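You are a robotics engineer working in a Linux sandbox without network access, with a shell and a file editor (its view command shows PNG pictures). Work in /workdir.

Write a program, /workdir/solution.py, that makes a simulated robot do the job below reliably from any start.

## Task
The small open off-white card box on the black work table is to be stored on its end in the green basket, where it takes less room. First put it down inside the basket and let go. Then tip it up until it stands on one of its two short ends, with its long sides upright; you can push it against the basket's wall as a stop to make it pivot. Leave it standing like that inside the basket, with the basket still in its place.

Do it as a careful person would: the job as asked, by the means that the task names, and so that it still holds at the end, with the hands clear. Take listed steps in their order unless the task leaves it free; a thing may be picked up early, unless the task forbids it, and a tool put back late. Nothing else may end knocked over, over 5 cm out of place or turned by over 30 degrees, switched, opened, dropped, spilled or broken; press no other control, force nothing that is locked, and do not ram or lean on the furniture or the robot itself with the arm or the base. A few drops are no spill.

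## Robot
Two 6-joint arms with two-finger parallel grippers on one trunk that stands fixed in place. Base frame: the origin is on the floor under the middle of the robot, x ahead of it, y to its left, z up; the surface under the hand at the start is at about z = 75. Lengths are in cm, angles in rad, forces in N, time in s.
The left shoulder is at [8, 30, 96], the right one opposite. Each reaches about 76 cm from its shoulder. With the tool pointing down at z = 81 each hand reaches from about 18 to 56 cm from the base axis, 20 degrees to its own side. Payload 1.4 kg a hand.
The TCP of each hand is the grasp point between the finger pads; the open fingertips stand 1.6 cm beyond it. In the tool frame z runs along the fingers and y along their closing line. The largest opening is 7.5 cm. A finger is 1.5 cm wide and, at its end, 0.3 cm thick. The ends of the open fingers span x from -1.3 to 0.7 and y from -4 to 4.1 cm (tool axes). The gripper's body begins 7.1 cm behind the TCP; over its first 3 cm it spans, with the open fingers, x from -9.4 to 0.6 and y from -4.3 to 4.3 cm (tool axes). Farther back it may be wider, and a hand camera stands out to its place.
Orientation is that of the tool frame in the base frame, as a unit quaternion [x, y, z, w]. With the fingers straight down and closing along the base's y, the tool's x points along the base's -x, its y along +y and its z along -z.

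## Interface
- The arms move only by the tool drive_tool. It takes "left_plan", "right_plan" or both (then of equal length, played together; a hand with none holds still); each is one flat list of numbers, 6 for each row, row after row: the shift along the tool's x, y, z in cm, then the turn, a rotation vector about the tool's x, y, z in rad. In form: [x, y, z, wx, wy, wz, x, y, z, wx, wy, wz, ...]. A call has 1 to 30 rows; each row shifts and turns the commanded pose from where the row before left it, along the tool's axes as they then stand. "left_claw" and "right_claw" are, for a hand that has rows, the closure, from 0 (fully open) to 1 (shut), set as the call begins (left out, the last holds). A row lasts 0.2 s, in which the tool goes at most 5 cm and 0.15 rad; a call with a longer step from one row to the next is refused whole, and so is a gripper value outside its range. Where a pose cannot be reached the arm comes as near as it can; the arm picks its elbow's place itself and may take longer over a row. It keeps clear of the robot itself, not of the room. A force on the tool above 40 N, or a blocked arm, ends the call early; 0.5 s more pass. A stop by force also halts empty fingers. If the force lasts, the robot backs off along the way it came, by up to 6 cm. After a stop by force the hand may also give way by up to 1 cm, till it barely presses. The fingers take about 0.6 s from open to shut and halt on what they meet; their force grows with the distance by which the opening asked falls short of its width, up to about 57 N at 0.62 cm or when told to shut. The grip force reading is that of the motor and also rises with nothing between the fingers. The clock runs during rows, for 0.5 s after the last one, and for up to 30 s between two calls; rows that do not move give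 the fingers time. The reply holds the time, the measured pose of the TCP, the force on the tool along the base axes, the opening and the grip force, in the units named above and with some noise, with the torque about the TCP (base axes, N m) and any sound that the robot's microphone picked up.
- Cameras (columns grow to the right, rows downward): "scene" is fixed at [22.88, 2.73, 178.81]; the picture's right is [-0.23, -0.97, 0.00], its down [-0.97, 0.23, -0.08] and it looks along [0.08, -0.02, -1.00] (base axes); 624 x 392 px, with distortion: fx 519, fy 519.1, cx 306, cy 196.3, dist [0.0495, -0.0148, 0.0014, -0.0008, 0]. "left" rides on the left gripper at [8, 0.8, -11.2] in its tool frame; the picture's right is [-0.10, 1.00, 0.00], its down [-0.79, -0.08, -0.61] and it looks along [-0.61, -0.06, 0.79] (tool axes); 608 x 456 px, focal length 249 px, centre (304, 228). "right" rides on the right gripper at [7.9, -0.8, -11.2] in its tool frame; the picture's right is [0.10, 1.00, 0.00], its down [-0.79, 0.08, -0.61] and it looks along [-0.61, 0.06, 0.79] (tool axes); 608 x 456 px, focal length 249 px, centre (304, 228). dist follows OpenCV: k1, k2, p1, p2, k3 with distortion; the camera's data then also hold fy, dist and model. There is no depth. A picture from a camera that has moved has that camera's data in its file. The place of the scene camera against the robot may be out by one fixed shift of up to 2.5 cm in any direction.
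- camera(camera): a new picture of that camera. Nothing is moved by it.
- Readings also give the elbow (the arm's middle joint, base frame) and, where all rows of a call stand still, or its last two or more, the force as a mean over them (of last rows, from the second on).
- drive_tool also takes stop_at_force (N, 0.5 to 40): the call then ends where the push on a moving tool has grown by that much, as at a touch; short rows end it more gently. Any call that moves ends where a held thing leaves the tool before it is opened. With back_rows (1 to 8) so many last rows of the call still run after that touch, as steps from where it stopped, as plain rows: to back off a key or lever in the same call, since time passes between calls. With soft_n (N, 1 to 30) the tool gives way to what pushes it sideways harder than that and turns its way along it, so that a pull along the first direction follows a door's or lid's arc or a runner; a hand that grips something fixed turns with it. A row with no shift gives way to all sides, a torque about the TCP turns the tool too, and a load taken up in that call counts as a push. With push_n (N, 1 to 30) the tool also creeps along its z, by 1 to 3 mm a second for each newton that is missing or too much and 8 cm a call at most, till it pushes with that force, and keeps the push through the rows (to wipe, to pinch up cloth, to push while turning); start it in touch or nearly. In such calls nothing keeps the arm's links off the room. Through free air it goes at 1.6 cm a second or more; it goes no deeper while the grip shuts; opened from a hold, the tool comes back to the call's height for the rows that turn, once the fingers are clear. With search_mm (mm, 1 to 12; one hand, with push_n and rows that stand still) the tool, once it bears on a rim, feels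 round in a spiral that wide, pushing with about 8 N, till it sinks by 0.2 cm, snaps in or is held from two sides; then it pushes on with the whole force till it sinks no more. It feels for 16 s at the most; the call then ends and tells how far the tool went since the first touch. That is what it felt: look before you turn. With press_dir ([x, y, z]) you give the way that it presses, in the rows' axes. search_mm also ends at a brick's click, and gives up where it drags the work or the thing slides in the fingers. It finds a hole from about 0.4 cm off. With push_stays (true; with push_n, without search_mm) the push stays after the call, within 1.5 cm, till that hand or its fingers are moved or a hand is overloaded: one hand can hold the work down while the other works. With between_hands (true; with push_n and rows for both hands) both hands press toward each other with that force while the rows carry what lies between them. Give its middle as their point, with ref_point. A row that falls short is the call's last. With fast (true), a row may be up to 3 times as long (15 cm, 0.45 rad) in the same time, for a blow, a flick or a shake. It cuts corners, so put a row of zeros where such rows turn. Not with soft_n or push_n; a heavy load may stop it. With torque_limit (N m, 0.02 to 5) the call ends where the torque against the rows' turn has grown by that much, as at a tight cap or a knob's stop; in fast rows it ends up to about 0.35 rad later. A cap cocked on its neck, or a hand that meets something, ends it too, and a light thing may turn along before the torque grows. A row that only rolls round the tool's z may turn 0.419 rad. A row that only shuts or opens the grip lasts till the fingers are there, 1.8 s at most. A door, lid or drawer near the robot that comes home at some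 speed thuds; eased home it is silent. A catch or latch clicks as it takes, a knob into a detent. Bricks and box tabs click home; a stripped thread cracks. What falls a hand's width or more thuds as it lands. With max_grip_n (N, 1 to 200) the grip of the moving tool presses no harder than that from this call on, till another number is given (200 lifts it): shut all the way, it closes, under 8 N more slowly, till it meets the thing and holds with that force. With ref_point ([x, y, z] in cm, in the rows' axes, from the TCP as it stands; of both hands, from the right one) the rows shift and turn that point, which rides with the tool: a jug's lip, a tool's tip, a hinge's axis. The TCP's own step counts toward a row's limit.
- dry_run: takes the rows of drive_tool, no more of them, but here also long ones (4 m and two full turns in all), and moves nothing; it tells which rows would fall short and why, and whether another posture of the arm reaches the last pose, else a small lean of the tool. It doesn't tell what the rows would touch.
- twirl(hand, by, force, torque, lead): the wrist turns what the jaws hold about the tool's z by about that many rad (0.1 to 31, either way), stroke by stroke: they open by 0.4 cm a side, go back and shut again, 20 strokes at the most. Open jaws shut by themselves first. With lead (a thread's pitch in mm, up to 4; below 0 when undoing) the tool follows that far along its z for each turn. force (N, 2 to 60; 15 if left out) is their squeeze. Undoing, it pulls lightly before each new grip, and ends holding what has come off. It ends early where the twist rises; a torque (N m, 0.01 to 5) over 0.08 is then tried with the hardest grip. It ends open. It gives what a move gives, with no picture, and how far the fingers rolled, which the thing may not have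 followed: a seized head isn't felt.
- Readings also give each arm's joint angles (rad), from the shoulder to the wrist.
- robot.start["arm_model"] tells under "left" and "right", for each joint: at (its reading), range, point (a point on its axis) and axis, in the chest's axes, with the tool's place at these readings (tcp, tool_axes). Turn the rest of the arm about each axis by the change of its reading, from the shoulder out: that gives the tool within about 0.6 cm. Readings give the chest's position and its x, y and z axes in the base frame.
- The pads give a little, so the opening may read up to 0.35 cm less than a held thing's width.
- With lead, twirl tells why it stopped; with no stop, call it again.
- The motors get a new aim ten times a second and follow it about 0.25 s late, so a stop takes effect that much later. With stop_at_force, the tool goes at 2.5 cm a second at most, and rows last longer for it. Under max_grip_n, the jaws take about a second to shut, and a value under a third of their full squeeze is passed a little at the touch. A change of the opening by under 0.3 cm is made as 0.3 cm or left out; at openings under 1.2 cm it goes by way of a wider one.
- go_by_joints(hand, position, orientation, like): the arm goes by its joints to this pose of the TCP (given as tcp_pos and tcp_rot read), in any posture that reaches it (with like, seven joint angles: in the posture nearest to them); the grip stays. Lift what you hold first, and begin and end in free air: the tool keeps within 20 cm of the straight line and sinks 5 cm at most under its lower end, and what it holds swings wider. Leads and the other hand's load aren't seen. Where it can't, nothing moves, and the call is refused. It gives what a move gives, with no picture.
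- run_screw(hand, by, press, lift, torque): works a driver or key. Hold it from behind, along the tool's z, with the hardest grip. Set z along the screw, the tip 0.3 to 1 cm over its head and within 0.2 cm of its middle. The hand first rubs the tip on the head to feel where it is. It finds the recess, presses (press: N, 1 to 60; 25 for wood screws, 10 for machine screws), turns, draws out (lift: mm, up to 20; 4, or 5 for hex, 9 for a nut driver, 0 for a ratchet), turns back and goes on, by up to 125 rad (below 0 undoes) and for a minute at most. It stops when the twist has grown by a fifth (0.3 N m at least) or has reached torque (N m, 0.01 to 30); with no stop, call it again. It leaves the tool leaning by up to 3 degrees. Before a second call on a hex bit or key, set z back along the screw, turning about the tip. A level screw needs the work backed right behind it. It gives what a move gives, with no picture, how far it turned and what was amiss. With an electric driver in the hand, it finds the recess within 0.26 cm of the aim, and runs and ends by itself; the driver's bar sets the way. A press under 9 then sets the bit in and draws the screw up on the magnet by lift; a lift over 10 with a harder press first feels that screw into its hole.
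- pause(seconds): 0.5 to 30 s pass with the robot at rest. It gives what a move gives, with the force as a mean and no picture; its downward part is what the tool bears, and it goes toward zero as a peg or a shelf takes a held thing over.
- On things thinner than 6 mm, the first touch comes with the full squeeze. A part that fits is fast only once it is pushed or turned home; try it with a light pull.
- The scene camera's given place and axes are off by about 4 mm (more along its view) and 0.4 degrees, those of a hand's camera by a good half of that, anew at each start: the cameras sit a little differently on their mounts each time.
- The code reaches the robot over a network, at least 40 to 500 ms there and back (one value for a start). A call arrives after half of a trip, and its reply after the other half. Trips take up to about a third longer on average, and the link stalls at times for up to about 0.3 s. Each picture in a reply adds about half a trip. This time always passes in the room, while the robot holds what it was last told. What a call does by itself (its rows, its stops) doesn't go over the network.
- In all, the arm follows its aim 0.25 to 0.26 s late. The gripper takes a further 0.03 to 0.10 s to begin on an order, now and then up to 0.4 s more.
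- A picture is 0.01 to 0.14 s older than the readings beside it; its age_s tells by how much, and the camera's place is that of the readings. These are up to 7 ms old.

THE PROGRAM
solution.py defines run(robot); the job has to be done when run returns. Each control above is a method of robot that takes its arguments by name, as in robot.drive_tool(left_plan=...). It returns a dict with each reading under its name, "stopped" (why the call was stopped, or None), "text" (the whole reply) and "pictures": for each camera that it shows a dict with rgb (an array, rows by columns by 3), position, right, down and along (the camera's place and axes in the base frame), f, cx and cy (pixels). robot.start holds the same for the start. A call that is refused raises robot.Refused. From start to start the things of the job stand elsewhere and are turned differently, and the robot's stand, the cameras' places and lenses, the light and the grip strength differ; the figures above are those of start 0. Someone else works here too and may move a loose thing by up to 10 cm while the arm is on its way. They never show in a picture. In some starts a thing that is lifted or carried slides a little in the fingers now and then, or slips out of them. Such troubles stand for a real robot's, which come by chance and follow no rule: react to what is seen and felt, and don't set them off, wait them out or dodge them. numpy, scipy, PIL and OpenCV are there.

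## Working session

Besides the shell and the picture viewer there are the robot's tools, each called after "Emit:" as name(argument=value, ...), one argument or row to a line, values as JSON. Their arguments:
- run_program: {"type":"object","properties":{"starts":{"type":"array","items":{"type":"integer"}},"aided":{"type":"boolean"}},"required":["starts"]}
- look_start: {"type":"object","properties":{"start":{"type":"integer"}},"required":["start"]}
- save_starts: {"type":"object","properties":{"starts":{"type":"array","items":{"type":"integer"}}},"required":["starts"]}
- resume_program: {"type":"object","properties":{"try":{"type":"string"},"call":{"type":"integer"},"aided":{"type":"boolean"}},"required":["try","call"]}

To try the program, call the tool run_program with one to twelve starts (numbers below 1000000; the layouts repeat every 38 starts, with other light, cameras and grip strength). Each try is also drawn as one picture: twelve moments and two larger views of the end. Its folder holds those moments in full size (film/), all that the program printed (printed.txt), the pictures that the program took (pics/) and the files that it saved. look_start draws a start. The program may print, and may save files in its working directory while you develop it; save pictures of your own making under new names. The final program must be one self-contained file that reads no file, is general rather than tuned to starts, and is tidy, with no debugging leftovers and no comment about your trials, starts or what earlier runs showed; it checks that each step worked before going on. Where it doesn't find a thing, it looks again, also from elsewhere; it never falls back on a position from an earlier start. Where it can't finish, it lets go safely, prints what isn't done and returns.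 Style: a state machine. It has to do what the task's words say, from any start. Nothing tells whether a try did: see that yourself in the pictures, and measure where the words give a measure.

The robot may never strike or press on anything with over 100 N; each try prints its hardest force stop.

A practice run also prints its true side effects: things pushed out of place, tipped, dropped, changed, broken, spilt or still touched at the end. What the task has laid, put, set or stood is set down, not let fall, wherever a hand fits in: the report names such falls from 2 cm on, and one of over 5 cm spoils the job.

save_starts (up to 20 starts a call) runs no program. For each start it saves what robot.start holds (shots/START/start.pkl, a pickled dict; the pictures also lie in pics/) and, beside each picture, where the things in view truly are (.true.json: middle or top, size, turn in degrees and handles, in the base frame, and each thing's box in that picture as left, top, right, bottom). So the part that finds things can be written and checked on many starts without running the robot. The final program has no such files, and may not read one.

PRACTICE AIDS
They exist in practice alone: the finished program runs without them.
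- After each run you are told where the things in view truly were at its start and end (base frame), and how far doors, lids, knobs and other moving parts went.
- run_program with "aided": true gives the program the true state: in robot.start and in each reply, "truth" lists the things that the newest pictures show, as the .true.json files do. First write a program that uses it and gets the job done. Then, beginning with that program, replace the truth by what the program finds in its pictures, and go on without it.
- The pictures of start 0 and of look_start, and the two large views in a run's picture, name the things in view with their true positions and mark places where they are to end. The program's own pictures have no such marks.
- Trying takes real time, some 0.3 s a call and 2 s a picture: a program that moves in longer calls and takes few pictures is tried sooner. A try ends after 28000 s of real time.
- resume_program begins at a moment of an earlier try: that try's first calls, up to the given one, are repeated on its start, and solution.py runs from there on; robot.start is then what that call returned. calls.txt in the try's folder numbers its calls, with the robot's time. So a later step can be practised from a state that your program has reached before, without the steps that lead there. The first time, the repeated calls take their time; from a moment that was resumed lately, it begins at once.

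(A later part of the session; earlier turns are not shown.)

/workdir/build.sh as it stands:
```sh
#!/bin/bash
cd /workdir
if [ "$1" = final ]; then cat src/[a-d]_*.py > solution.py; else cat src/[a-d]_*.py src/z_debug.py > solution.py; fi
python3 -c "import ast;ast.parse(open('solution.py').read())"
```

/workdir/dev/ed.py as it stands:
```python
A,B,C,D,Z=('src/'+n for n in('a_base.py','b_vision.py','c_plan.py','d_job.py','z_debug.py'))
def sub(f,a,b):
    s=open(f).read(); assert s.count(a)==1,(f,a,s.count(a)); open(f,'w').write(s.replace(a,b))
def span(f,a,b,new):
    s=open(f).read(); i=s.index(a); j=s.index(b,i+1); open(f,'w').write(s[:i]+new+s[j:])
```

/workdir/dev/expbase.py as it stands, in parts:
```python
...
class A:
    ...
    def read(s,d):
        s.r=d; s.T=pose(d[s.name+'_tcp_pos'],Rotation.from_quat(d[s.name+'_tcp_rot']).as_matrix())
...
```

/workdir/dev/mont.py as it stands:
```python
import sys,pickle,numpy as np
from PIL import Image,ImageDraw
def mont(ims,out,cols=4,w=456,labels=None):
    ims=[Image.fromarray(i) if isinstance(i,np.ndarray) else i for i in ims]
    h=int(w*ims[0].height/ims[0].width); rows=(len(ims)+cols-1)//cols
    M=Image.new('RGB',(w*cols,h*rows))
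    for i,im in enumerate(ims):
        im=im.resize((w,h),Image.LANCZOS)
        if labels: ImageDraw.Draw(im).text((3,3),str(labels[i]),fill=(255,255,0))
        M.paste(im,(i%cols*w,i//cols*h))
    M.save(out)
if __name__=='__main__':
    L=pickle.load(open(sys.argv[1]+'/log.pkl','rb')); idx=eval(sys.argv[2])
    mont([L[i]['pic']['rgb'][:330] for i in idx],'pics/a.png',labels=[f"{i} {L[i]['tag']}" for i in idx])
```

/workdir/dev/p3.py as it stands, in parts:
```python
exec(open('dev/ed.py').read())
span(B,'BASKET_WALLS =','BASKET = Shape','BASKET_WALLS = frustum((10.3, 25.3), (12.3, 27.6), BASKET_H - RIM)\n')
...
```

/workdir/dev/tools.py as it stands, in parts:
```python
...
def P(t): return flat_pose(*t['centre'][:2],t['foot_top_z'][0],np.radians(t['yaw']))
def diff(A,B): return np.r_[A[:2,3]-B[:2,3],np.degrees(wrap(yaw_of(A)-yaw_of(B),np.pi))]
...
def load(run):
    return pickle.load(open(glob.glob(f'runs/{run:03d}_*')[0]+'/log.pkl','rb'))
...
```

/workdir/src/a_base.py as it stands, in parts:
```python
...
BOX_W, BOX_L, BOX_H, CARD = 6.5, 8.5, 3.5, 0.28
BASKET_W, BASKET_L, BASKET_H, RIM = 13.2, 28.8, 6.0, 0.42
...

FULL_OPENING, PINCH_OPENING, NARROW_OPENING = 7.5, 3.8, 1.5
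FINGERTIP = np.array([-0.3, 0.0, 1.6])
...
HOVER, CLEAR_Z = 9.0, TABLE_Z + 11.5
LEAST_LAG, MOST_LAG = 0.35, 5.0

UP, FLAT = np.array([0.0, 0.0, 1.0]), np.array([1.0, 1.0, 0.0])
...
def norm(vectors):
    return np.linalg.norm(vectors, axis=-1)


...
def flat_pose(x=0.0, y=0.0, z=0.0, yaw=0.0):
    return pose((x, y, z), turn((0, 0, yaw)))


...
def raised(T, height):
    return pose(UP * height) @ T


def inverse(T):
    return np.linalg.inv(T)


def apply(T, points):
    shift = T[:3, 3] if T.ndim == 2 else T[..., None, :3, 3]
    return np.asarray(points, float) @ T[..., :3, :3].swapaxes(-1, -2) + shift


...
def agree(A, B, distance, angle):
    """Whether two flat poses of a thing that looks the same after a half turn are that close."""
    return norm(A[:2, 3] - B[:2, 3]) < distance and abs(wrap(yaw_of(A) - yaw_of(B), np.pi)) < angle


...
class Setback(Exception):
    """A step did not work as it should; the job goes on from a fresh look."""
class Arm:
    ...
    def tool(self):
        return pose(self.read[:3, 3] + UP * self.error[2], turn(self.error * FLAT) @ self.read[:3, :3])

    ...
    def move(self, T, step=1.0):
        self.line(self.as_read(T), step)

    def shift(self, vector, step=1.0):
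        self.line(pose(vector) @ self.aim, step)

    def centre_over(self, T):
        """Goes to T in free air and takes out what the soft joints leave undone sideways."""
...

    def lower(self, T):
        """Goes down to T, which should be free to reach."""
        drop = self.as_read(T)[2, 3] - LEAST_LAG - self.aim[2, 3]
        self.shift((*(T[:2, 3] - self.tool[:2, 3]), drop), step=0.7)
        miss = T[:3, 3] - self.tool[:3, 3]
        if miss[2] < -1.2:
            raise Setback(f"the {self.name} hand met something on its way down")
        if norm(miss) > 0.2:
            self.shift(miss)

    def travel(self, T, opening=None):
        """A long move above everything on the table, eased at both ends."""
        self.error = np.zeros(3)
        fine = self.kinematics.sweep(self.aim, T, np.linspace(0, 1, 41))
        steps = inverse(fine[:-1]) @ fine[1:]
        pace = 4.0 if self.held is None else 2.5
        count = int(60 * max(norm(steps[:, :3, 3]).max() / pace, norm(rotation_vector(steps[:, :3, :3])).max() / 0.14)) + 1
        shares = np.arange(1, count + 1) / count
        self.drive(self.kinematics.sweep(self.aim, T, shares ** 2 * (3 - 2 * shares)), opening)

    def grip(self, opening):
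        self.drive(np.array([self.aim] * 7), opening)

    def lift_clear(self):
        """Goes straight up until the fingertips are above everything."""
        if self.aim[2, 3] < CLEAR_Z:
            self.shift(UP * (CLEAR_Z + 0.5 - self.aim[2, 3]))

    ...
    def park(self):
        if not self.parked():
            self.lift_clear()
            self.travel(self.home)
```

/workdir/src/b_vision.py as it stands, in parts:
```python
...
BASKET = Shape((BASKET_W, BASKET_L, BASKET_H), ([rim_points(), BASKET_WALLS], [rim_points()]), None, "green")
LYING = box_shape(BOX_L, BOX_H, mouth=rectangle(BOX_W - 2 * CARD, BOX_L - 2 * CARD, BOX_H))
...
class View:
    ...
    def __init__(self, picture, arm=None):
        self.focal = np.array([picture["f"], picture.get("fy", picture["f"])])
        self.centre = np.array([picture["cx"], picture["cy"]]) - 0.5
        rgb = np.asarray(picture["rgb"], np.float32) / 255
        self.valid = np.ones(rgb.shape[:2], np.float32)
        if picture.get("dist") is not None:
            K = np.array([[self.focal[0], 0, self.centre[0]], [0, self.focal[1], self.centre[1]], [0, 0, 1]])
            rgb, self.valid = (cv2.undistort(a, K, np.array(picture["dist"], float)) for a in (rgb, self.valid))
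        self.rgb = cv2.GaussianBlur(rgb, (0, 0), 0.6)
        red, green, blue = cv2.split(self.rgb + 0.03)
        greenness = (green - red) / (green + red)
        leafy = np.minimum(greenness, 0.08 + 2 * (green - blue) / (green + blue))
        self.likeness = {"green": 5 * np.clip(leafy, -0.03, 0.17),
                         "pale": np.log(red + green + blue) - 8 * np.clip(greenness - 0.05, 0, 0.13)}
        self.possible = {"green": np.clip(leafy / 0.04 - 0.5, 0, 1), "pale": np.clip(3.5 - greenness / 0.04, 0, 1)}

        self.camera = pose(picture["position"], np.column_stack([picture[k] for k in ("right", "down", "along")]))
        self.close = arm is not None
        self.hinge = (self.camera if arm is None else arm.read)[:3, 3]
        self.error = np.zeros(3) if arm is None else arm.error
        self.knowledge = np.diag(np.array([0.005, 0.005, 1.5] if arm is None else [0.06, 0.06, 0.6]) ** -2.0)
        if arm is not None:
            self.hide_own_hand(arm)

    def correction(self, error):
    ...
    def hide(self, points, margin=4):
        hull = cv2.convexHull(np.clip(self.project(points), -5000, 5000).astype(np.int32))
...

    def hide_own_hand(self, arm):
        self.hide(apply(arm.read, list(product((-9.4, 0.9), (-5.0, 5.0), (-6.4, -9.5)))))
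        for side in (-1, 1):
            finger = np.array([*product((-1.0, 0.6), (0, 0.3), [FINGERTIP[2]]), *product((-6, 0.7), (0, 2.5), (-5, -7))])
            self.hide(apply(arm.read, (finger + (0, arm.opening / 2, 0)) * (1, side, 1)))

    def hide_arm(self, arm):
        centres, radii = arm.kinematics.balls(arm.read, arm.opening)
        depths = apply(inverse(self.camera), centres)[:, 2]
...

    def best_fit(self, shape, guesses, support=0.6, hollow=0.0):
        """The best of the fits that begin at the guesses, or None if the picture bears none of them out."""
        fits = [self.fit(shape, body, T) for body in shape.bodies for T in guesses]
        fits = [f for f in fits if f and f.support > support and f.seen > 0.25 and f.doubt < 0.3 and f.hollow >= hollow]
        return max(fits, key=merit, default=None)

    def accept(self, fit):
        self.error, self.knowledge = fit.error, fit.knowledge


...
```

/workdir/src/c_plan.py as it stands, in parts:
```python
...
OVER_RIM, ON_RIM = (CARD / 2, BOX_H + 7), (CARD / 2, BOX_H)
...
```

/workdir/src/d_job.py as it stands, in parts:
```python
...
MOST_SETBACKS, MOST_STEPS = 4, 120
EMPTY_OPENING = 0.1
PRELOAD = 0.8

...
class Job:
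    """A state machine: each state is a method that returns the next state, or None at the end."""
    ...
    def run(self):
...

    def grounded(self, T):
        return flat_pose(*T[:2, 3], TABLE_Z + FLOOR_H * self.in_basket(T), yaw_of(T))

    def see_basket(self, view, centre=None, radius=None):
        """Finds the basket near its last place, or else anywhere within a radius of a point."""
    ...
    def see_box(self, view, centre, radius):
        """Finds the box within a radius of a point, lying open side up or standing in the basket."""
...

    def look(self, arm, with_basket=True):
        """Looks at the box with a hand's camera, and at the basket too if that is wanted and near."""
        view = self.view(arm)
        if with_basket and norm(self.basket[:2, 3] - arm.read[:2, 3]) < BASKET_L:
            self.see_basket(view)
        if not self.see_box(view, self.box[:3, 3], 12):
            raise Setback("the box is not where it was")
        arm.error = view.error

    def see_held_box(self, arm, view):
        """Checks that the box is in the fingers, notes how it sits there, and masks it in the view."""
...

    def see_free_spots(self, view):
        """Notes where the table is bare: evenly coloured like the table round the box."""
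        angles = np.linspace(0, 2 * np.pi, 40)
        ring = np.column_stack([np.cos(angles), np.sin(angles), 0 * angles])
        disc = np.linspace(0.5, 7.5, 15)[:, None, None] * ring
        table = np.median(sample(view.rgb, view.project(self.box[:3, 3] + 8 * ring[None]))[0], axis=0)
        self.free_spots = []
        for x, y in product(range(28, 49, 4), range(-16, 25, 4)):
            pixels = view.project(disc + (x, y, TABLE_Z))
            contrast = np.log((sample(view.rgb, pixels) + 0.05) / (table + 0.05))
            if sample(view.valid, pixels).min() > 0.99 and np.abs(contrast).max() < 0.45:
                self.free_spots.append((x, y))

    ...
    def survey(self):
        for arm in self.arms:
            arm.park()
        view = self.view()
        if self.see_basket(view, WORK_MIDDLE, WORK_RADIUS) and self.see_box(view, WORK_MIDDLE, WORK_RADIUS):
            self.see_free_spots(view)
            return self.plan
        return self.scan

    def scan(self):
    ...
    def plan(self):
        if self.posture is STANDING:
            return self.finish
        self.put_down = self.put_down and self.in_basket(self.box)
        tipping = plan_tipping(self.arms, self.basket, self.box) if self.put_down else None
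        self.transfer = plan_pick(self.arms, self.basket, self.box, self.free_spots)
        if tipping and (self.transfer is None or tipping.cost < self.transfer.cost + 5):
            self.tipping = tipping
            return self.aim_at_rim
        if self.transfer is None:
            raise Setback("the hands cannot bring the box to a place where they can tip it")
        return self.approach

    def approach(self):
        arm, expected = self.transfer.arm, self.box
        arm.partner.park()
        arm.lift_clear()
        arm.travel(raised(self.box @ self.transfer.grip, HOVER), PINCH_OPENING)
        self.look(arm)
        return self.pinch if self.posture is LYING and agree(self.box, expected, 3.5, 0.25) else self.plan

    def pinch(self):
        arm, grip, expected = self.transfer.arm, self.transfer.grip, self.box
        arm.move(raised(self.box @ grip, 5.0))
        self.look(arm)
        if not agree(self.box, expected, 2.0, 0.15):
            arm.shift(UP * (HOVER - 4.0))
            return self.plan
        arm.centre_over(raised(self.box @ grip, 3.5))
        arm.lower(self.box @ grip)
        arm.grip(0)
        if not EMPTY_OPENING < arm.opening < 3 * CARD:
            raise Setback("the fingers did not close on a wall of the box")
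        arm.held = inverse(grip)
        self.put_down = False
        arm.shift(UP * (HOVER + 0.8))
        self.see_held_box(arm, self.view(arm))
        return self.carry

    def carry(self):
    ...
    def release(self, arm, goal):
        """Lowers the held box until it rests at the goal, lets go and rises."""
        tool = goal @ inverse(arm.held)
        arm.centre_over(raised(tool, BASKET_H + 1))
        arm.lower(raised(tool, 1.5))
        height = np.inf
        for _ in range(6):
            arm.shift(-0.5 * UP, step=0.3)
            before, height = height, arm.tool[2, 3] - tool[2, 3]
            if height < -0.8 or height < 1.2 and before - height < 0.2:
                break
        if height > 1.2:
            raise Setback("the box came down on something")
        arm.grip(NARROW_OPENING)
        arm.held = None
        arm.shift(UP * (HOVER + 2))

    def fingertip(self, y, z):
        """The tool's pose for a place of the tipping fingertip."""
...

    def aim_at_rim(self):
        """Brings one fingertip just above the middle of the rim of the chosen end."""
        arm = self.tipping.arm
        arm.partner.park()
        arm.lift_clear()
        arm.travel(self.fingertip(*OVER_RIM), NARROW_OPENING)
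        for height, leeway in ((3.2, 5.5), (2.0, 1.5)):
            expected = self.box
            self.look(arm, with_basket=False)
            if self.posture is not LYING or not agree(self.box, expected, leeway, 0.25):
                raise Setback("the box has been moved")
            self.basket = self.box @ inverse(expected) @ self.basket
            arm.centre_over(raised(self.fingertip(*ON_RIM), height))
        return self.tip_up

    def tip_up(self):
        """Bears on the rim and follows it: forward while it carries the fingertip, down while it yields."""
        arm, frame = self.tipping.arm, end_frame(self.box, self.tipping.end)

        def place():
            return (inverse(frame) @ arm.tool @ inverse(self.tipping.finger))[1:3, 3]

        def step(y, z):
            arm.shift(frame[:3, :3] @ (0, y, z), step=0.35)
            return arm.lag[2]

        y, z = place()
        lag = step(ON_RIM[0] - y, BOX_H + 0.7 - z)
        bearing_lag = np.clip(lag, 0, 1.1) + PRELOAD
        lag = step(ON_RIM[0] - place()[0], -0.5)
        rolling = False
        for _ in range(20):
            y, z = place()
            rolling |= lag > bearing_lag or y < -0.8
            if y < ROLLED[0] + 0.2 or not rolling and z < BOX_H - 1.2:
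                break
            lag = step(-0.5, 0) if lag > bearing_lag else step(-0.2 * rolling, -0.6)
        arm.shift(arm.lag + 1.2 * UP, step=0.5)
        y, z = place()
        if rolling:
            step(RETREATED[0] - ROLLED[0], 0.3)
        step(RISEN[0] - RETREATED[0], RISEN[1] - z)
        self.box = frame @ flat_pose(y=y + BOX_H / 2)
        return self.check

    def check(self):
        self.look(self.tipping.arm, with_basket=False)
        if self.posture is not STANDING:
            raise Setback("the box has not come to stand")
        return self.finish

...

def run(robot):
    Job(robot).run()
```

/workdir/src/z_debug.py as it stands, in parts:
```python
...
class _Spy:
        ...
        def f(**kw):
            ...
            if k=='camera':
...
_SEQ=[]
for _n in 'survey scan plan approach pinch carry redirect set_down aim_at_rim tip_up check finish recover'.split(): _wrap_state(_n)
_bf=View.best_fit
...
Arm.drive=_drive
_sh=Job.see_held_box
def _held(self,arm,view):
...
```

```bash
cd /workdir; cat > dev/p4.py <<'E'
exec(open('dev/ed.py').read())
span(B,'    def best_fit','    def accept','''    def best_fit(self, shape, guesses, support=0.6, hollow=0.0, doubt=0.3):
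        """The best of the fits that begin at the guesses, or None if the picture bears none of them out."""
        fits = [self.fit(shape, body, T) for body in shape.bodies for T in guesses]
        return max((f for f in fits if f and f.support > support and f.seen > 0.25 and f.doubt < doubt
                    and f.hollow >= hollow), key=merit, default=None)

''')
sub(B,'''        if arm is not None:
            self.hide_own_hand(arm)
''','''        if arm is not None:
            self.hide_own_hand(arm)
''')
sub(B,'''            self.hide(apply(arm.read, (finger + (0, arm.opening / 2, 0)) * (1, side, 1)))
''','''            self.hide(apply(arm.read, (finger + (0, arm.opening / 2, 0)) * (1, side, 1)))
        if arm.held is not None:
            self.hide(apply(arm.read @ arm.held, LYING.bodies[0][0]), margin=10)
''')
span(D,'    def look(self, arm','    def see_free_spots','''    def see_basket_sides(self, view):
        """Finds the basket in a picture that may show only its long sides."""
        guesses = [self.basket @ flat_pose(x) for x in (-1.5, 0, 1.5)]
        fit = view.best_fit(BASKET, guesses, support=0.8, doubt=np.inf)
        if fit is None:
            return False
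        self.basket = fit.T @ flat_pose(y=(inverse(fit.T) @ self.basket)[1, 3])
        return True

    def look(self, arm, with_basket=False):
        """Finds the box near its last place with a hand's camera, after the basket if that is wanted."""
        view = self.view(arm)
        if with_basket:
            self.see_basket(view)
        if not self.see_box(view, self.box[:3, 3], 12):
            raise Setback("the box is not where it was")
        arm.error = view.error
        return view

''')
sub(D,'''        arm.shift(UP * (HOVER + 0.8))
        self.see_held_box(arm, self.view(arm))
''','''        arm.shift(UP * (HOVER + 0.8))
        arm.check_hold()
''')
sub(D,'''        view = self.view(arm)
        self.see_held_box(arm, view)
        if self.transfer.in_basket:
''','''        arm.check_hold()
        if self.transfer.in_basket:
            view = self.view(arm)
''')
sub(A,'''    def lift_clear''','''    def check_hold(self):
        if self.opening < EMPTY_OPENING:
            raise Setback("the box is not in the fingers")

    def lift_clear''')
sub(D,'EMPTY_OPENING = 0.1\n','')
sub(A,'FULL_OPENING, PINCH_OPENING, NARROW_OPENING = 7.5, 3.8, 1.5','FULL_OPENING, PINCH_OPENING, NARROW_OPENING, EMPTY_OPENING = 7.5, 3.8, 1.5, 0.1')
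sub(D,'''        self.look(arm)
        return self.plan

    def release''','''        return self.plan

    def release''')
span(D,'        arm.lower(raised(tool, 1.5))','        arm.grip(NARROW_OPENING)\n        arm.held = None\n        arm.shift','''        free_lag = arm.descend(raised(tool, 1.8))
        while arm.lag[2] < free_lag + 0.45 and arm.tool[2, 3] > tool[2, 3] - 0.8:
            arm.shift(-0.4 * UP, step=0.3)
        arm.check_hold()
        if arm.tool[2, 3] > tool[2, 3] + 1.8:
            raise Setback("the box came down on something")
''')
span(A,'    def lower(self','    def travel','''    def descend(self, T):
        """Goes down to about T and in line with it; returns the lag that friction gives a free descent."""
        self.shift(T[:3, 3] - self.tool[:3, 3], step=0.7)
        free_lag = self.lag[2]
        if free_lag > 2.0:
            raise Setback(f"the {self.name} hand met something on its way down")
        self.shift((T[:3, 3] - self.tool[:3, 3]) * FLAT - 0.3 * UP)
        return np.clip(max(free_lag, self.lag[2]), 0.2, 1.1)

    def lower(self, T):
        """Goes down to T, which should be free to reach."""
        self.shift(T[:3, 3] - self.tool[:3, 3], step=0.7)
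        miss = T[:3, 3] - self.tool[:3, 3]
        if miss[2] < -1.5:
            raise Setback(f"the {self.name} hand met something on its way down")
        if norm(miss) > 0.2:
            self.shift(miss)

''')
sub(A,'LEAST_LAG, MOST_LAG = 0.35, 5.0','MOST_LAG = 5.0')
s=open(D).read().replace('''        self.look(arm)
        return self.pinch''','''        self.look(arm, with_basket=self.near_basket())
        return self.pinch''').replace('''        self.look(arm)
        if not agree(self.box, expected, 2.0''','''        self.look(arm, with_basket=self.near_basket())
        if not agree(self.box, expected, 2.0''').replace('self.look(self.tipping.arm, with_basket=False)','self.look(self.tipping.arm)'); open(D,'w').write(s)
sub(D,'    def grounded','''    def near_basket(self):
        return norm(self.box[:2, 3] - self.basket[:2, 3]) < BASKET_L / 2 + BOX_L

    def grounded''')
span(D,'    def aim_at_rim','    def tip_up','''    def go_over_box(self):
        """Brings the tipping hand over the box and checks that the box lies in the basket as planned."""
        arm, expected, planned = self.tipping.arm, self.box, inverse(self.basket) @ self.box
        arm.partner.park()
        arm.lift_clear()
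        arm.travel(self.fingertip(*OVER_RIM), NARROW_OPENING)
        view = self.look(arm)
        if self.posture is not LYING or not agree(self.box, expected, 6.0, 0.35):
            raise Setback("the box is not where it was put")
        self.basket = self.box @ inverse(planned)
        if not self.see_basket_sides(view):
            raise Setback("the basket is not round the box")
        return self.aim_at_rim if agree(inverse(self.basket) @ self.box, planned, 0.7, 0.09) else self.plan

    def aim_at_rim(self):
        """Brings one fingertip just above the middle of the rim of the chosen end."""
        arm, expected = self.tipping.arm, self.box
        arm.move(raised(self.fingertip(*ON_RIM), 3.0))
        self.look(arm)
        if self.posture is not LYING or not agree(self.box, expected, 1.5, 0.15):
            raise Setback("the box has been moved")
        arm.centre_over(raised(self.fingertip(*ON_RIM), 2.2))
        return self.tip_up

''')
sub(D,'            return self.aim_at_rim\n        if self.transfer is None','            return self.go_over_box\n        if self.transfer is None')
span(D,'        y, z = place()\n        lag = step(ON_RIM','        rolling = False','''        bearing_lag = arm.descend(raised(self.fingertip(*ON_RIM), 0.7)) + PRELOAD
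        lag = arm.lag[2]
''')
sub(Z,'set_down aim_at_rim','set_down go_over_box aim_at_rim')
span(Z,'_sh=Job.see_held_box','def run(robot)','')
E
python3 dev/p4.py; ./build.sh; cat > dev/ev.py <<'E'
from tools import *
import re
for d in sorted(sum((glob.glob(f'runs/{int(r):03d}_*') for r in sys.argv[1:]),[]),key=lambda d:(d[5:8],int(d.split('start')[1]))):
    L=pickle.load(open(d+'/log.pkl','rb')); T=open(d+'/trace.txt').read(); log=L['log']; out=d[14:]+' '
    tr=[e for e in log if 'small' in e['truth'] and 'green' in e['truth']]
    if tr:
        k0=P(tr[0]['truth']['green']); prev=None
        for e in tr:
            if e['state']=='go_over_box' and prev!=e['state']:
                b,k=P(e['truth']['small']),P(e['truth']['green']); r=diff(inverse(k)@b,np.eye(4)); out+='put %.1f %.1f y%.0f bk%.1f '%(*r,norm(diff(k,k0)[:2]))
            prev=e['state']
        out+='end bk%.1f '%norm(diff(P(tr[-1]['truth']['green']),k0)[:2])
    for seg in T.split('] tip_up')[1:]:
        R=[(float(m[2]),float(m[1]),int(m[3]),float(m[4])) for m in re.finditer(r'tip \[\s*\S+\s+(\S+)\s+(\S+?)\s*\].* t(\d+) edge-tip (\S+)',seg.split('] check')[0])]
        if R:
            mid=[r[3] for r in R if 10<r[2]<76] or [9]
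            z0=min([r[0] for r in R if r[2]<3 and r[0]>2.5] or [9]); out+='| n%d z0 %.1f slip %.1f..%.1f max t%d '%(len(R),z0,min(mid),max(mid),max(r[2] for r in R))
    out+='| bkfit '+' '.join(m[1] or 'None' for m in re.finditer(r'\] carry.*\n.*\n.*pic.*\n\s*fit basket (?:\(.*?\) sup (\S+)|None)',T))
    print(out, ' '.join(re.findall(r"!! (.*)",T)))
E
```

```text
(no output)
```

Emit:
run_program(
  starts=[40,46,47,60,61,62,64,65,67,69],
  aided=true,
)

```text
start 40: the program ran to its end; ended at 99 s after 58 calls; force stops 0; side effects: none; picture: runs/021_start40/film.png
truly, at the start (base frame, cm): small white box middle [49.5, 23.1, 76.7], turned -12.0 degrees; green basket top [39.4, -11.1, 75.4], turned -21.0 degrees; green basket middle [39.4, -11.1, 78.0], turned -21.0 degrees; bench scale tare button middle [58.4, -13.5, 76.9], slid to -0.0 (shut 0.0, open 0.2); cord lock button middle [55.9, -27.1, 75.4], slid to -0.0 (shut 0.0, open 0.4); finished cord lock middle [56.4, -27.6, 75.4], turned -134.0 degrees; finished cord lock middle [57.8, -30.8, 75.4], turned -51.0 degrees; finished cord lock middle [59.6, -28.4, 75.4], turned 119.0 degrees; cord lock button middle [60.2, -28.1, 75.4], slid to -0.0 (shut 0.0, open 0.4); parts scoop middle [64.8, -21.2, 77.1], turned 180.0 degrees; finished cord lock middle [60.8, -31.9, 75.4], turned 81.0 degrees; bench scale middle [67.0, -8.0, 75.9], turned -90.0 degrees; cord lock button middle [62.8, -29.4, 75.4], slid to -0.0 (shut 0.0, open 0.4); cord lock button middle [61.5, -32.0, 75.4], slid to -0.0 (shut 0.0, open 0.4); finished cord lock middle [63.5, -29.4, 75.4], turned -86.0 degrees
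truly, at the end (base frame, cm): small white box middle [40.3, -8.4, 79.6], turned -14.0 degrees; green basket top [40.2, -10.6, 75.4], turned -20.0 degrees; green basket middle [40.2, -10.6, 78.0], turned -20.0 degrees
truly, parts that move: bench scale tare button slides from 0 (shut) to 2 (open) mm: -0 at the start, -0 to -0 on the way, -0 at the end; cord lock button slides from 0 (shut) to 4 (open) mm: -0 at the start, -0 to -0 on the way, -0 at the end
Done: the box stands on its end in the basket.
surv plan appr pinc carr set_ plan go_o aim_ tip_ chec fini

start 46: the program ran to its end; ended at 113 s after 65 calls; force stops 0; side effects: none; picture: runs/021_start46/film.png
truly, at the start (base frame, cm): small white box middle [52.1, 17.2, 76.7], turned -160.0 degrees; green basket top [39.1, -12.0, 75.4], turned 167.0 degrees; green basket middle [39.1, -12.0, 78.0], turned 167.0 degrees; cord lock button middle [60.9, -22.1, 75.4], slid to -0.0 (shut 0.0, open 0.4); finished cord lock middle [61.4, -22.6, 75.4], turned -134.0 degrees; bench scale tare button middle [63.4, -8.5, 76.9], slid to -0.0 (shut 0.0, open 0.2); cord lock button middle [62.3, -26.3, 75.4], slid to -0.0 (shut 0.0, open 0.4); finished cord lock middle [62.8, -25.8, 75.4], turned -51.0 degrees
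truly, at the end (base frame, cm): small white box middle [39.2, -10.4, 79.6], turned 174.0 degrees; green basket top [39.2, -12.6, 75.4], turned 167.0 degrees; green basket middle [39.2, -12.6, 78.0], turned 167.0 degrees
truly, parts that move: cord lock button slides from 0 (shut) to 4 (open) mm: -0 at the start, -0 to -0 on the way, -0 at the end; bench scale tare button slides from 0 (shut) to 2 (open) mm: -0 at the start, -0 to -0 on the way, -0 at the end; work lamp switch slides from 0 (shut) to 2 (open) mm: -0 at the start, -0 to -0 on the way, -0 at the end
Done: the box stands on its end in the basket.
surv plan appr pinc plan appr plan appr pinc carr set_ plan go_o aim_ tip_ chec fini

start 47: the program ran to its end; ended at 98 s after 56 calls; force stops 0; side effects: none; picture: runs/021_start47/film.png
truly, at the start (base frame, cm): small white box middle [54.2, 11.9, 76.7], turned -54.0 degrees; green basket top [42.0, -15.9, 75.4], turned -129.0 degrees; green basket middle [42.0, -15.9, 78.0], turned -129.0 degrees; bench scale tare button middle [63.4, -13.5, 76.9], slid to -0.0 (shut 0.0, open 0.2); cord lock button middle [60.9, -27.1, 75.4], slid to -0.0 (shut 0.0, open 0.4); finished cord lock middle [61.4, -27.6, 75.4], turned -134.0 degrees; cord lock button middle [62.3, -31.2, 75.4], slid to -0.0 (shut 0.0, open 0.4); finished cord lock middle [62.8, -30.8, 75.4], turned -51.0 degrees
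truly, at the end (base frame, cm): small white box middle [42.0, -16.2, 79.6], turned -134.0 degrees; green basket top [42.6, -15.8, 75.4], turned -130.0 degrees; green basket middle [42.6, -15.8, 78.0], turned -130.0 degrees
truly, parts that move: bench scale tare button slides from 0 (shut) to 2 (open) mm: -0 at the start, -0 to -0 on the way, -0 at the end; cord lock button slides from 0 (shut) to 4 (open) mm: -0 at the start, -0 to -0 on the way, -0 at the end; work lamp switch slides from 0 (shut) to 2 (open) mm: -0 at the start, -0 to -0 on the way, -0 at the end
Done: the box stands on its end in the basket.
surv plan appr pinc carr set_ plan go_o plan go_o aim_ tip_ chec fini

start 60: the program ran to its end; ended at 103 s after 56 calls; force stops 0; side effects: none; picture: runs/021_start60/film.png
truly, at the start (base frame, cm): small white box middle [41.6, 22.3, 76.7], turned -56.0 degrees; green basket top [49.1, -14.3, 75.4], turned -179.0 degrees; green basket middle [49.1, -14.3, 78.0], turned -179.0 degrees; bench scale tare button middle [63.4, -13.5, 76.9], slid to -0.0 (shut 0.0, open 0.2); cord lock button middle [60.9, -27.1, 75.4], slid to -0.0 (shut 0.0, open 0.4); finished cord lock middle [61.4, -27.6, 75.4], turned -134.0 degrees; lid middle [69.0, 12.0, 80.9], turned -180.0 degrees; lidded box middle [69.0, 12.0, 78.0], turned -180.0 degrees; finished cord lock middle [62.8, -30.8, 75.4], turned -51.0 degrees; finished cord lock middle [64.6, -28.4, 75.4], turned 119.0 degrees
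truly, at the end (base frame, cm): small white box middle [49.7, -13.9, 79.6], turned 4.0 degrees; green basket top [49.7, -14.3, 75.4], turned -179.0 degrees; green basket middle [49.7, -14.3, 78.0], turned -179.0 degrees
truly, parts that move: bench scale tare button slides from 0 (shut) to 2 (open) mm: -0 at the start, -0 to -0 on the way, -0 at the end; cord lock button slides from 0 (shut) to 4 (open) mm: -0 at the start, -0 to -0 on the way, -0 at the end
Done: the box stands on its end in the basket.
surv plan appr pinc carr set_ plan go_o aim_ tip_ chec fini

start 61: the program ran to its end; ended at 95 s after 55 calls; force stops 0; side effects: none; picture: runs/021_start61/film.png
truly, at the start (base frame, cm): small white box middle [39.6, 11.8, 76.7], turned 37.0 degrees; green basket top [39.5, -20.0, 75.4], turned 19.0 degrees; green basket middle [39.5, -20.0, 78.0], turned 19.0 degrees; bench scale tare button middle [58.4, -18.5, 76.9], slid to -0.0 (shut 0.0, open 0.2); finished cord lock middle [56.4, -32.6, 75.4], turned -134.0 degrees; finished cord lock middle [57.8, -35.8, 75.4], turned -51.0 degrees; finished cord lock middle [59.6, -33.4, 75.4], turned 119.0 degrees; finished cord lock middle [60.9, -36.8, 75.4], turned 81.0 degrees; cord lock button middle [62.8, -34.4, 75.4], slid to -0.0 (shut 0.0, open 0.4); parts scoop middle [64.8, -26.2, 77.1], turned -180.0 degrees; finished cord lock middle [63.5, -34.4, 75.4], turned -86.0 degrees; finished cord lock middle [64.6, -37.1, 75.4], turned 70.0 degrees; spring stock bag middle [62.2, -44.5, 76.1]; finished cord lock middle [67.1, -33.5, 75.4], turned 19.0 degrees; bench scale middle [67.0, -13.0, 75.9], turned -90.0 degrees
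truly, at the end (base frame, cm): small white box middle [39.6, -18.4, 79.6], turned 17.0 degrees; green basket top [39.5, -20.2, 75.4], turned 19.0 degrees; green basket middle [39.5, -20.2, 78.0], turned 19.0 degrees; cord lock button middle [57.3, -36.2, 75.4], slid to -0.0 (shut 0.0, open 0.4); cord lock button middle [55.9, -32.1, 75.4], slid to -0.0 (shut 0.0, open 0.4); finished cord lock middle [56.4, -32.6, 75.4], turned -134.0 degrees; finished cord lock middle [57.8, -35.8, 75.4], turned -51.0 degrees
truly, parts that move: bench scale tare button slides from 0 (shut) to 2 (open) mm: -0 at the start, -0 to -0 on the way, -0 at the end; cord lock button slides from 0 (shut) to 4 (open) mm: -0 at the start, -0 to -0 on the way, -0 at the end
Done: the box stands on its end in the basket.
surv plan appr pinc carr set_ plan go_o aim_ tip_ chec fini

start 62: the program ran to its end; ended at 101 s after 56 calls; force stops 0; side effects: none; picture: runs/021_start62/film.png
truly, at the start (base frame, cm): small white box middle [38.5, 13.1, 76.7], turned -95.0 degrees; green basket top [35.3, -21.0, 75.4], turned -4.0 degrees; green basket middle [35.3, -21.0, 78.0], turned -4.0 degrees; bench scale tare button middle [58.4, -18.5, 76.9], slid to -0.0 (shut 0.0, open 0.2); parts scoop middle [64.8, -26.2, 77.1], turned -180.0 degrees
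truly, at the end (base frame, cm): small white box middle [36.3, -20.1, 79.6], turned 177.0 degrees; green basket top [35.5, -21.4, 75.4], turned -4.0 degrees; green basket middle [35.5, -21.4, 78.0], turned -4.0 degrees; cord lock button middle [57.3, -36.2, 75.4], slid to -0.0 (shut 0.0, open 0.4); cord lock button middle [55.9, -32.1, 75.4], slid to -0.0 (shut 0.0, open 0.4); finished cord lock middle [56.4, -32.6, 75.4], turned -134.0 degrees; finished cord lock middle [57.8, -35.8, 75.4], turned -51.0 degrees
truly, parts that move: bench scale tare button slides from 0 (shut) to 2 (open) mm: -0 at the start, -0 to -0 on the way, -0 at the end; cord lock button slides from 0 (shut) to 4 (open) mm: -0 at the start, -0 to -0 on the way, -0 at the end
Done: the box stands on its end in the basket.
surv plan appr pinc carr set_ plan go_o aim_ tip_ chec fini

start 64: the program ran to its end; ended at 110 s after 67 calls; force stops 0; side effects: none; picture: runs/021_start64/film.png
truly, at the start (base frame, cm): small white box middle [37.1, 17.2, 76.7], turned -165.0 degrees; green basket top [39.2, -13.0, 75.4], turned 6.0 degrees; green basket middle [39.2, -13.0, 78.0], turned 6.0 degrees; bench scale tare button middle [63.4, -13.5, 76.9], slid to -0.0 (shut 0.0, open 0.2); cord lock button middle [60.9, -27.1, 75.4], slid to -0.0 (shut 0.0, open 0.4); finished cord lock middle [61.4, -27.6, 75.4], turned -134.0 degrees; finished cord lock middle [62.8, -30.8, 75.4], turned -51.0 degrees; finished cord lock middle [64.6, -28.4, 75.4], turned 119.0 degrees
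truly, at the end (base frame, cm): small white box middle [39.4, -14.6, 79.6], turned -172.0 degrees; green basket top [39.2, -12.8, 75.4], turned 6.0 degrees; green basket middle [39.2, -12.8, 78.0], turned 6.0 degrees
truly, parts that move: bench scale tare button slides from 0 (shut) to 2 (open) mm: -0 at the start, -0 to -0 on the way, -0 at the end; cord lock button slides from 0 (shut) to 4 (open) mm: -0 at the start, -0 to -0 on the way, -0 at the end
Done: the box stands on its end in the basket.
surv plan appr pinc plan appr pinc carr set_ plan go_o aim_ tip_ chec fini

start 65: the program ran to its end; ended at 99 s after 55 calls; force stops 0; side effects: none; picture: runs/021_start65/film.png
truly, at the start (base frame, cm): small white box middle [41.4, 10.9, 76.7], turned 26.0 degrees; green basket top [40.6, -20.6, 75.4], turned -165.0 degrees; green basket middle [40.6, -20.6, 78.0], turned -165.0 degrees; cord lock button middle [55.9, -27.1, 75.4], slid to -0.0 (shut 0.0, open 0.4); bench scale tare button middle [58.4, -13.5, 76.9], slid to -0.0 (shut 0.0, open 0.2); finished cord lock middle [56.4, -27.6, 75.4], turned -134.0 degrees; cord lock button middle [57.3, -31.3, 75.4], slid to -0.0 (shut 0.0, open 0.4); finished cord lock middle [57.8, -30.8, 75.4], turned -51.0 degrees; finished cord lock middle [59.6, -28.4, 75.4], turned 119.0 degrees; cord lock button middle [60.2, -28.1, 75.4], slid to -0.0 (shut 0.0, open 0.4)
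truly, at the end (base frame, cm): small white box middle [41.2, -19.1, 79.6], turned 14.0 degrees; green basket top [41.0, -20.9, 75.4], turned -164.0 degrees; green basket middle [41.0, -20.9, 78.0], turned -164.0 degrees; cord lock button middle [57.3, -31.3, 75.4], slid to -0.0 (shut 0.0, open 0.4)
truly, parts that move: cord lock button slides from 0 (shut) to 4 (open) mm: -0 at the start, -0 to -0 on the way, -0 at the end; bench scale tare button slides from 0 (shut) to 2 (open) mm: -0 at the start, -0 to -0 on the way, -0 at the end
Done: the box stands on its end in the basket.
surv plan appr pinc carr set_ plan go_o aim_ tip_ chec fini

start 67: the program ran to its end; ended at 110 s after 59 calls; force stops 0; side effects: none; picture: runs/021_start67/film.png
truly, at the start (base frame, cm): small white box middle [48.4, 9.6, 76.7], turned -98.0 degrees; green basket top [39.9, -11.8, 75.4], turned 97.0 degrees; green basket middle [39.9, -11.8, 78.0], turned 97.0 degrees; bench scale tare button middle [58.4, -18.5, 76.9], slid to -0.0 (shut 0.0, open 0.2); cord lock button middle [55.9, -32.1, 75.4], slid to -0.0 (shut 0.0, open 0.4); finished cord lock middle [56.4, -32.6, 75.4], turned -134.0 degrees; cord lock button middle [57.3, -36.2, 75.4], slid to -0.0 (shut 0.0, open 0.4); finished cord lock middle [59.6, -33.4, 75.4], turned 119.0 degrees; finished cord lock middle [57.8, -35.8, 75.4], turned -51.0 degrees; lid middle [64.0, 7.0, 80.9], turned -180.0 degrees; cord lock button middle [60.2, -33.1, 75.4], slid to -0.0 (shut 0.0, open 0.4); bench scale middle [67.0, -13.0, 75.9], turned -90.0 degrees; parts scoop middle [64.8, -26.2, 77.1], turned -180.0 degrees
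truly, at the end (base frame, cm): small white box middle [39.9, -11.6, 79.6], turned -88.0 degrees; green basket top [39.0, -11.6, 75.4], turned 97.0 degrees; green basket middle [39.0, -11.6, 78.0], turned 97.0 degrees; cord lock button middle [57.3, -36.2, 75.4], slid to -0.0 (shut 0.0, open 0.4); cord lock button middle [55.9, -32.1, 75.4], slid to -0.0 (shut 0.0, open 0.4); finished cord lock middle [56.4, -32.6, 75.4], turned -134.0 degrees; finished cord lock middle [57.8, -35.8, 75.4], turned -51.0 degrees
truly, parts that move: bench scale tare button slides from 0 (shut) to 2 (open) mm: -0 at the start, -0 to -0 on the way, -0 at the end; cord lock button slides from 0 (shut) to 4 (open) mm: -0 at the start, -0 to -0 on the way, -0 at the end
Done: the box stands on its end in the basket.
surv plan appr pinc carr set_ plan go_o aim_ tip_ chec fini

start 69: the program ran to its end; ended at 102 s after 60 calls; force stops 0; side effects: none; picture: runs/021_start69/film.png
truly, at the start (base frame, cm): small white box middle [32.2, 16.9, 76.7], turned 133.0 degrees; green basket top [37.6, -15.0, 75.4], turned -127.0 degrees; green basket middle [37.6, -15.0, 78.0], turned -127.0 degrees; bench scale tare button middle [58.4, -13.5, 76.9], slid to -0.0 (shut 0.0, open 0.2); cord lock button middle [55.9, -27.1, 75.4], slid to -0.0 (shut 0.0, open 0.4); finished cord lock middle [56.4, -27.6, 75.4], turned -134.0 degrees; cord lock button middle [57.3, -31.2, 75.4], slid to -0.0 (shut 0.0, open 0.4); finished cord lock middle [57.8, -30.8, 75.4], turned -51.0 degrees; finished cord lock middle [59.6, -28.4, 75.4], turned 119.0 degrees; cord lock button middle [60.2, -28.1, 75.4], slid to -0.0 (shut 0.0, open 0.4); finished cord lock middle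 [60.9, -31.8, 75.4], turned 81.0 degrees; parts scoop middle [64.8, -21.2, 77.1], turned -180.0 degrees; cord lock button middle [61.5, -31.9, 75.4], slid to -0.0 (shut 0.0, open 0.4); cord lock button middle [62.8, -29.4, 75.4], slid to -0.0 (shut 0.0, open 0.4); finished cord lock middle [63.5, -29.4, 75.4], turned -86.0 degrees
truly, at the end (base frame, cm): small white box middle [37.2, -14.6, 79.6], turned 52.0 degrees; green basket top [38.0, -14.9, 75.4], turned -127.0 degrees; green basket middle [38.0, -14.9, 78.0], turned -127.0 degrees
truly, parts that move: bench scale tare button slides from 0 (shut) to 2 (open) mm: -0 at the start, -0 to -0 on the way, -0 at the end; cord lock button slides from 0 (shut) to 4 (open) mm: -0 at the start, -0 to -0 on the way, -0 at the end
Done: the box stands on its end in the basket.
surv plan appr pinc carr set_ plan go_o aim_ tip_ chec fini
```

```bash
cd /workdir; python3 dev/ev.py 21
```

```text
40 put -0.5 -3.3 y3 bk0.2 end bk0.9 | n21 z0 3.8 slip -0.4..0.0 max t92 | bkfit 0.82 
46 put -0.0 3.9 y5 bk0.0 end bk0.6 | n22 z0 3.2 slip 0.1..0.2 max t92 | bkfit 1.00 
47 put 0.8 -6.2 y-1 bk0.1 end bk0.6 | n21 z0 3.2 slip -0.5..0.1 max t90 | bkfit 0.77 
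60 put 0.4 -6.1 y0 bk0.2 end bk0.6 | n20 z0 3.8 slip -0.1..0.3 max t90 | bkfit 0.82 
61 put 0.2 -4.3 y-4 bk0.1 end bk0.2 | n21 z0 3.2 slip 0.3..0.5 max t93 | bkfit 0.98 
62 put 0.4 -4.6 y-1 bk0.1 end bk0.4 | n22 z0 3.3 slip 0.1..0.1 max t92 | bkfit 0.97 
64 put 0.1 4.0 y0 bk0.0 end bk0.2 | n21 z0 3.2 slip -0.3..0.0 max t90 | bkfit 0.97 
65 put -0.5 4.3 y-3 bk0.0 end bk0.5 | n21 z0 3.4 slip 0.1..0.3 max t90 | bkfit 0.87 
67 put -0.3 6.0 y0 bk0.1 end bk0.9 | n22 z0 3.6 slip -0.3..0.2 max t92 | bkfit 0.92 
69 put 0.2 -6.5 y1 bk0.0 end bk0.4 | n20 z0 4.0 slip -0.2..0.1 max t90 | bkfit 0.92 
```

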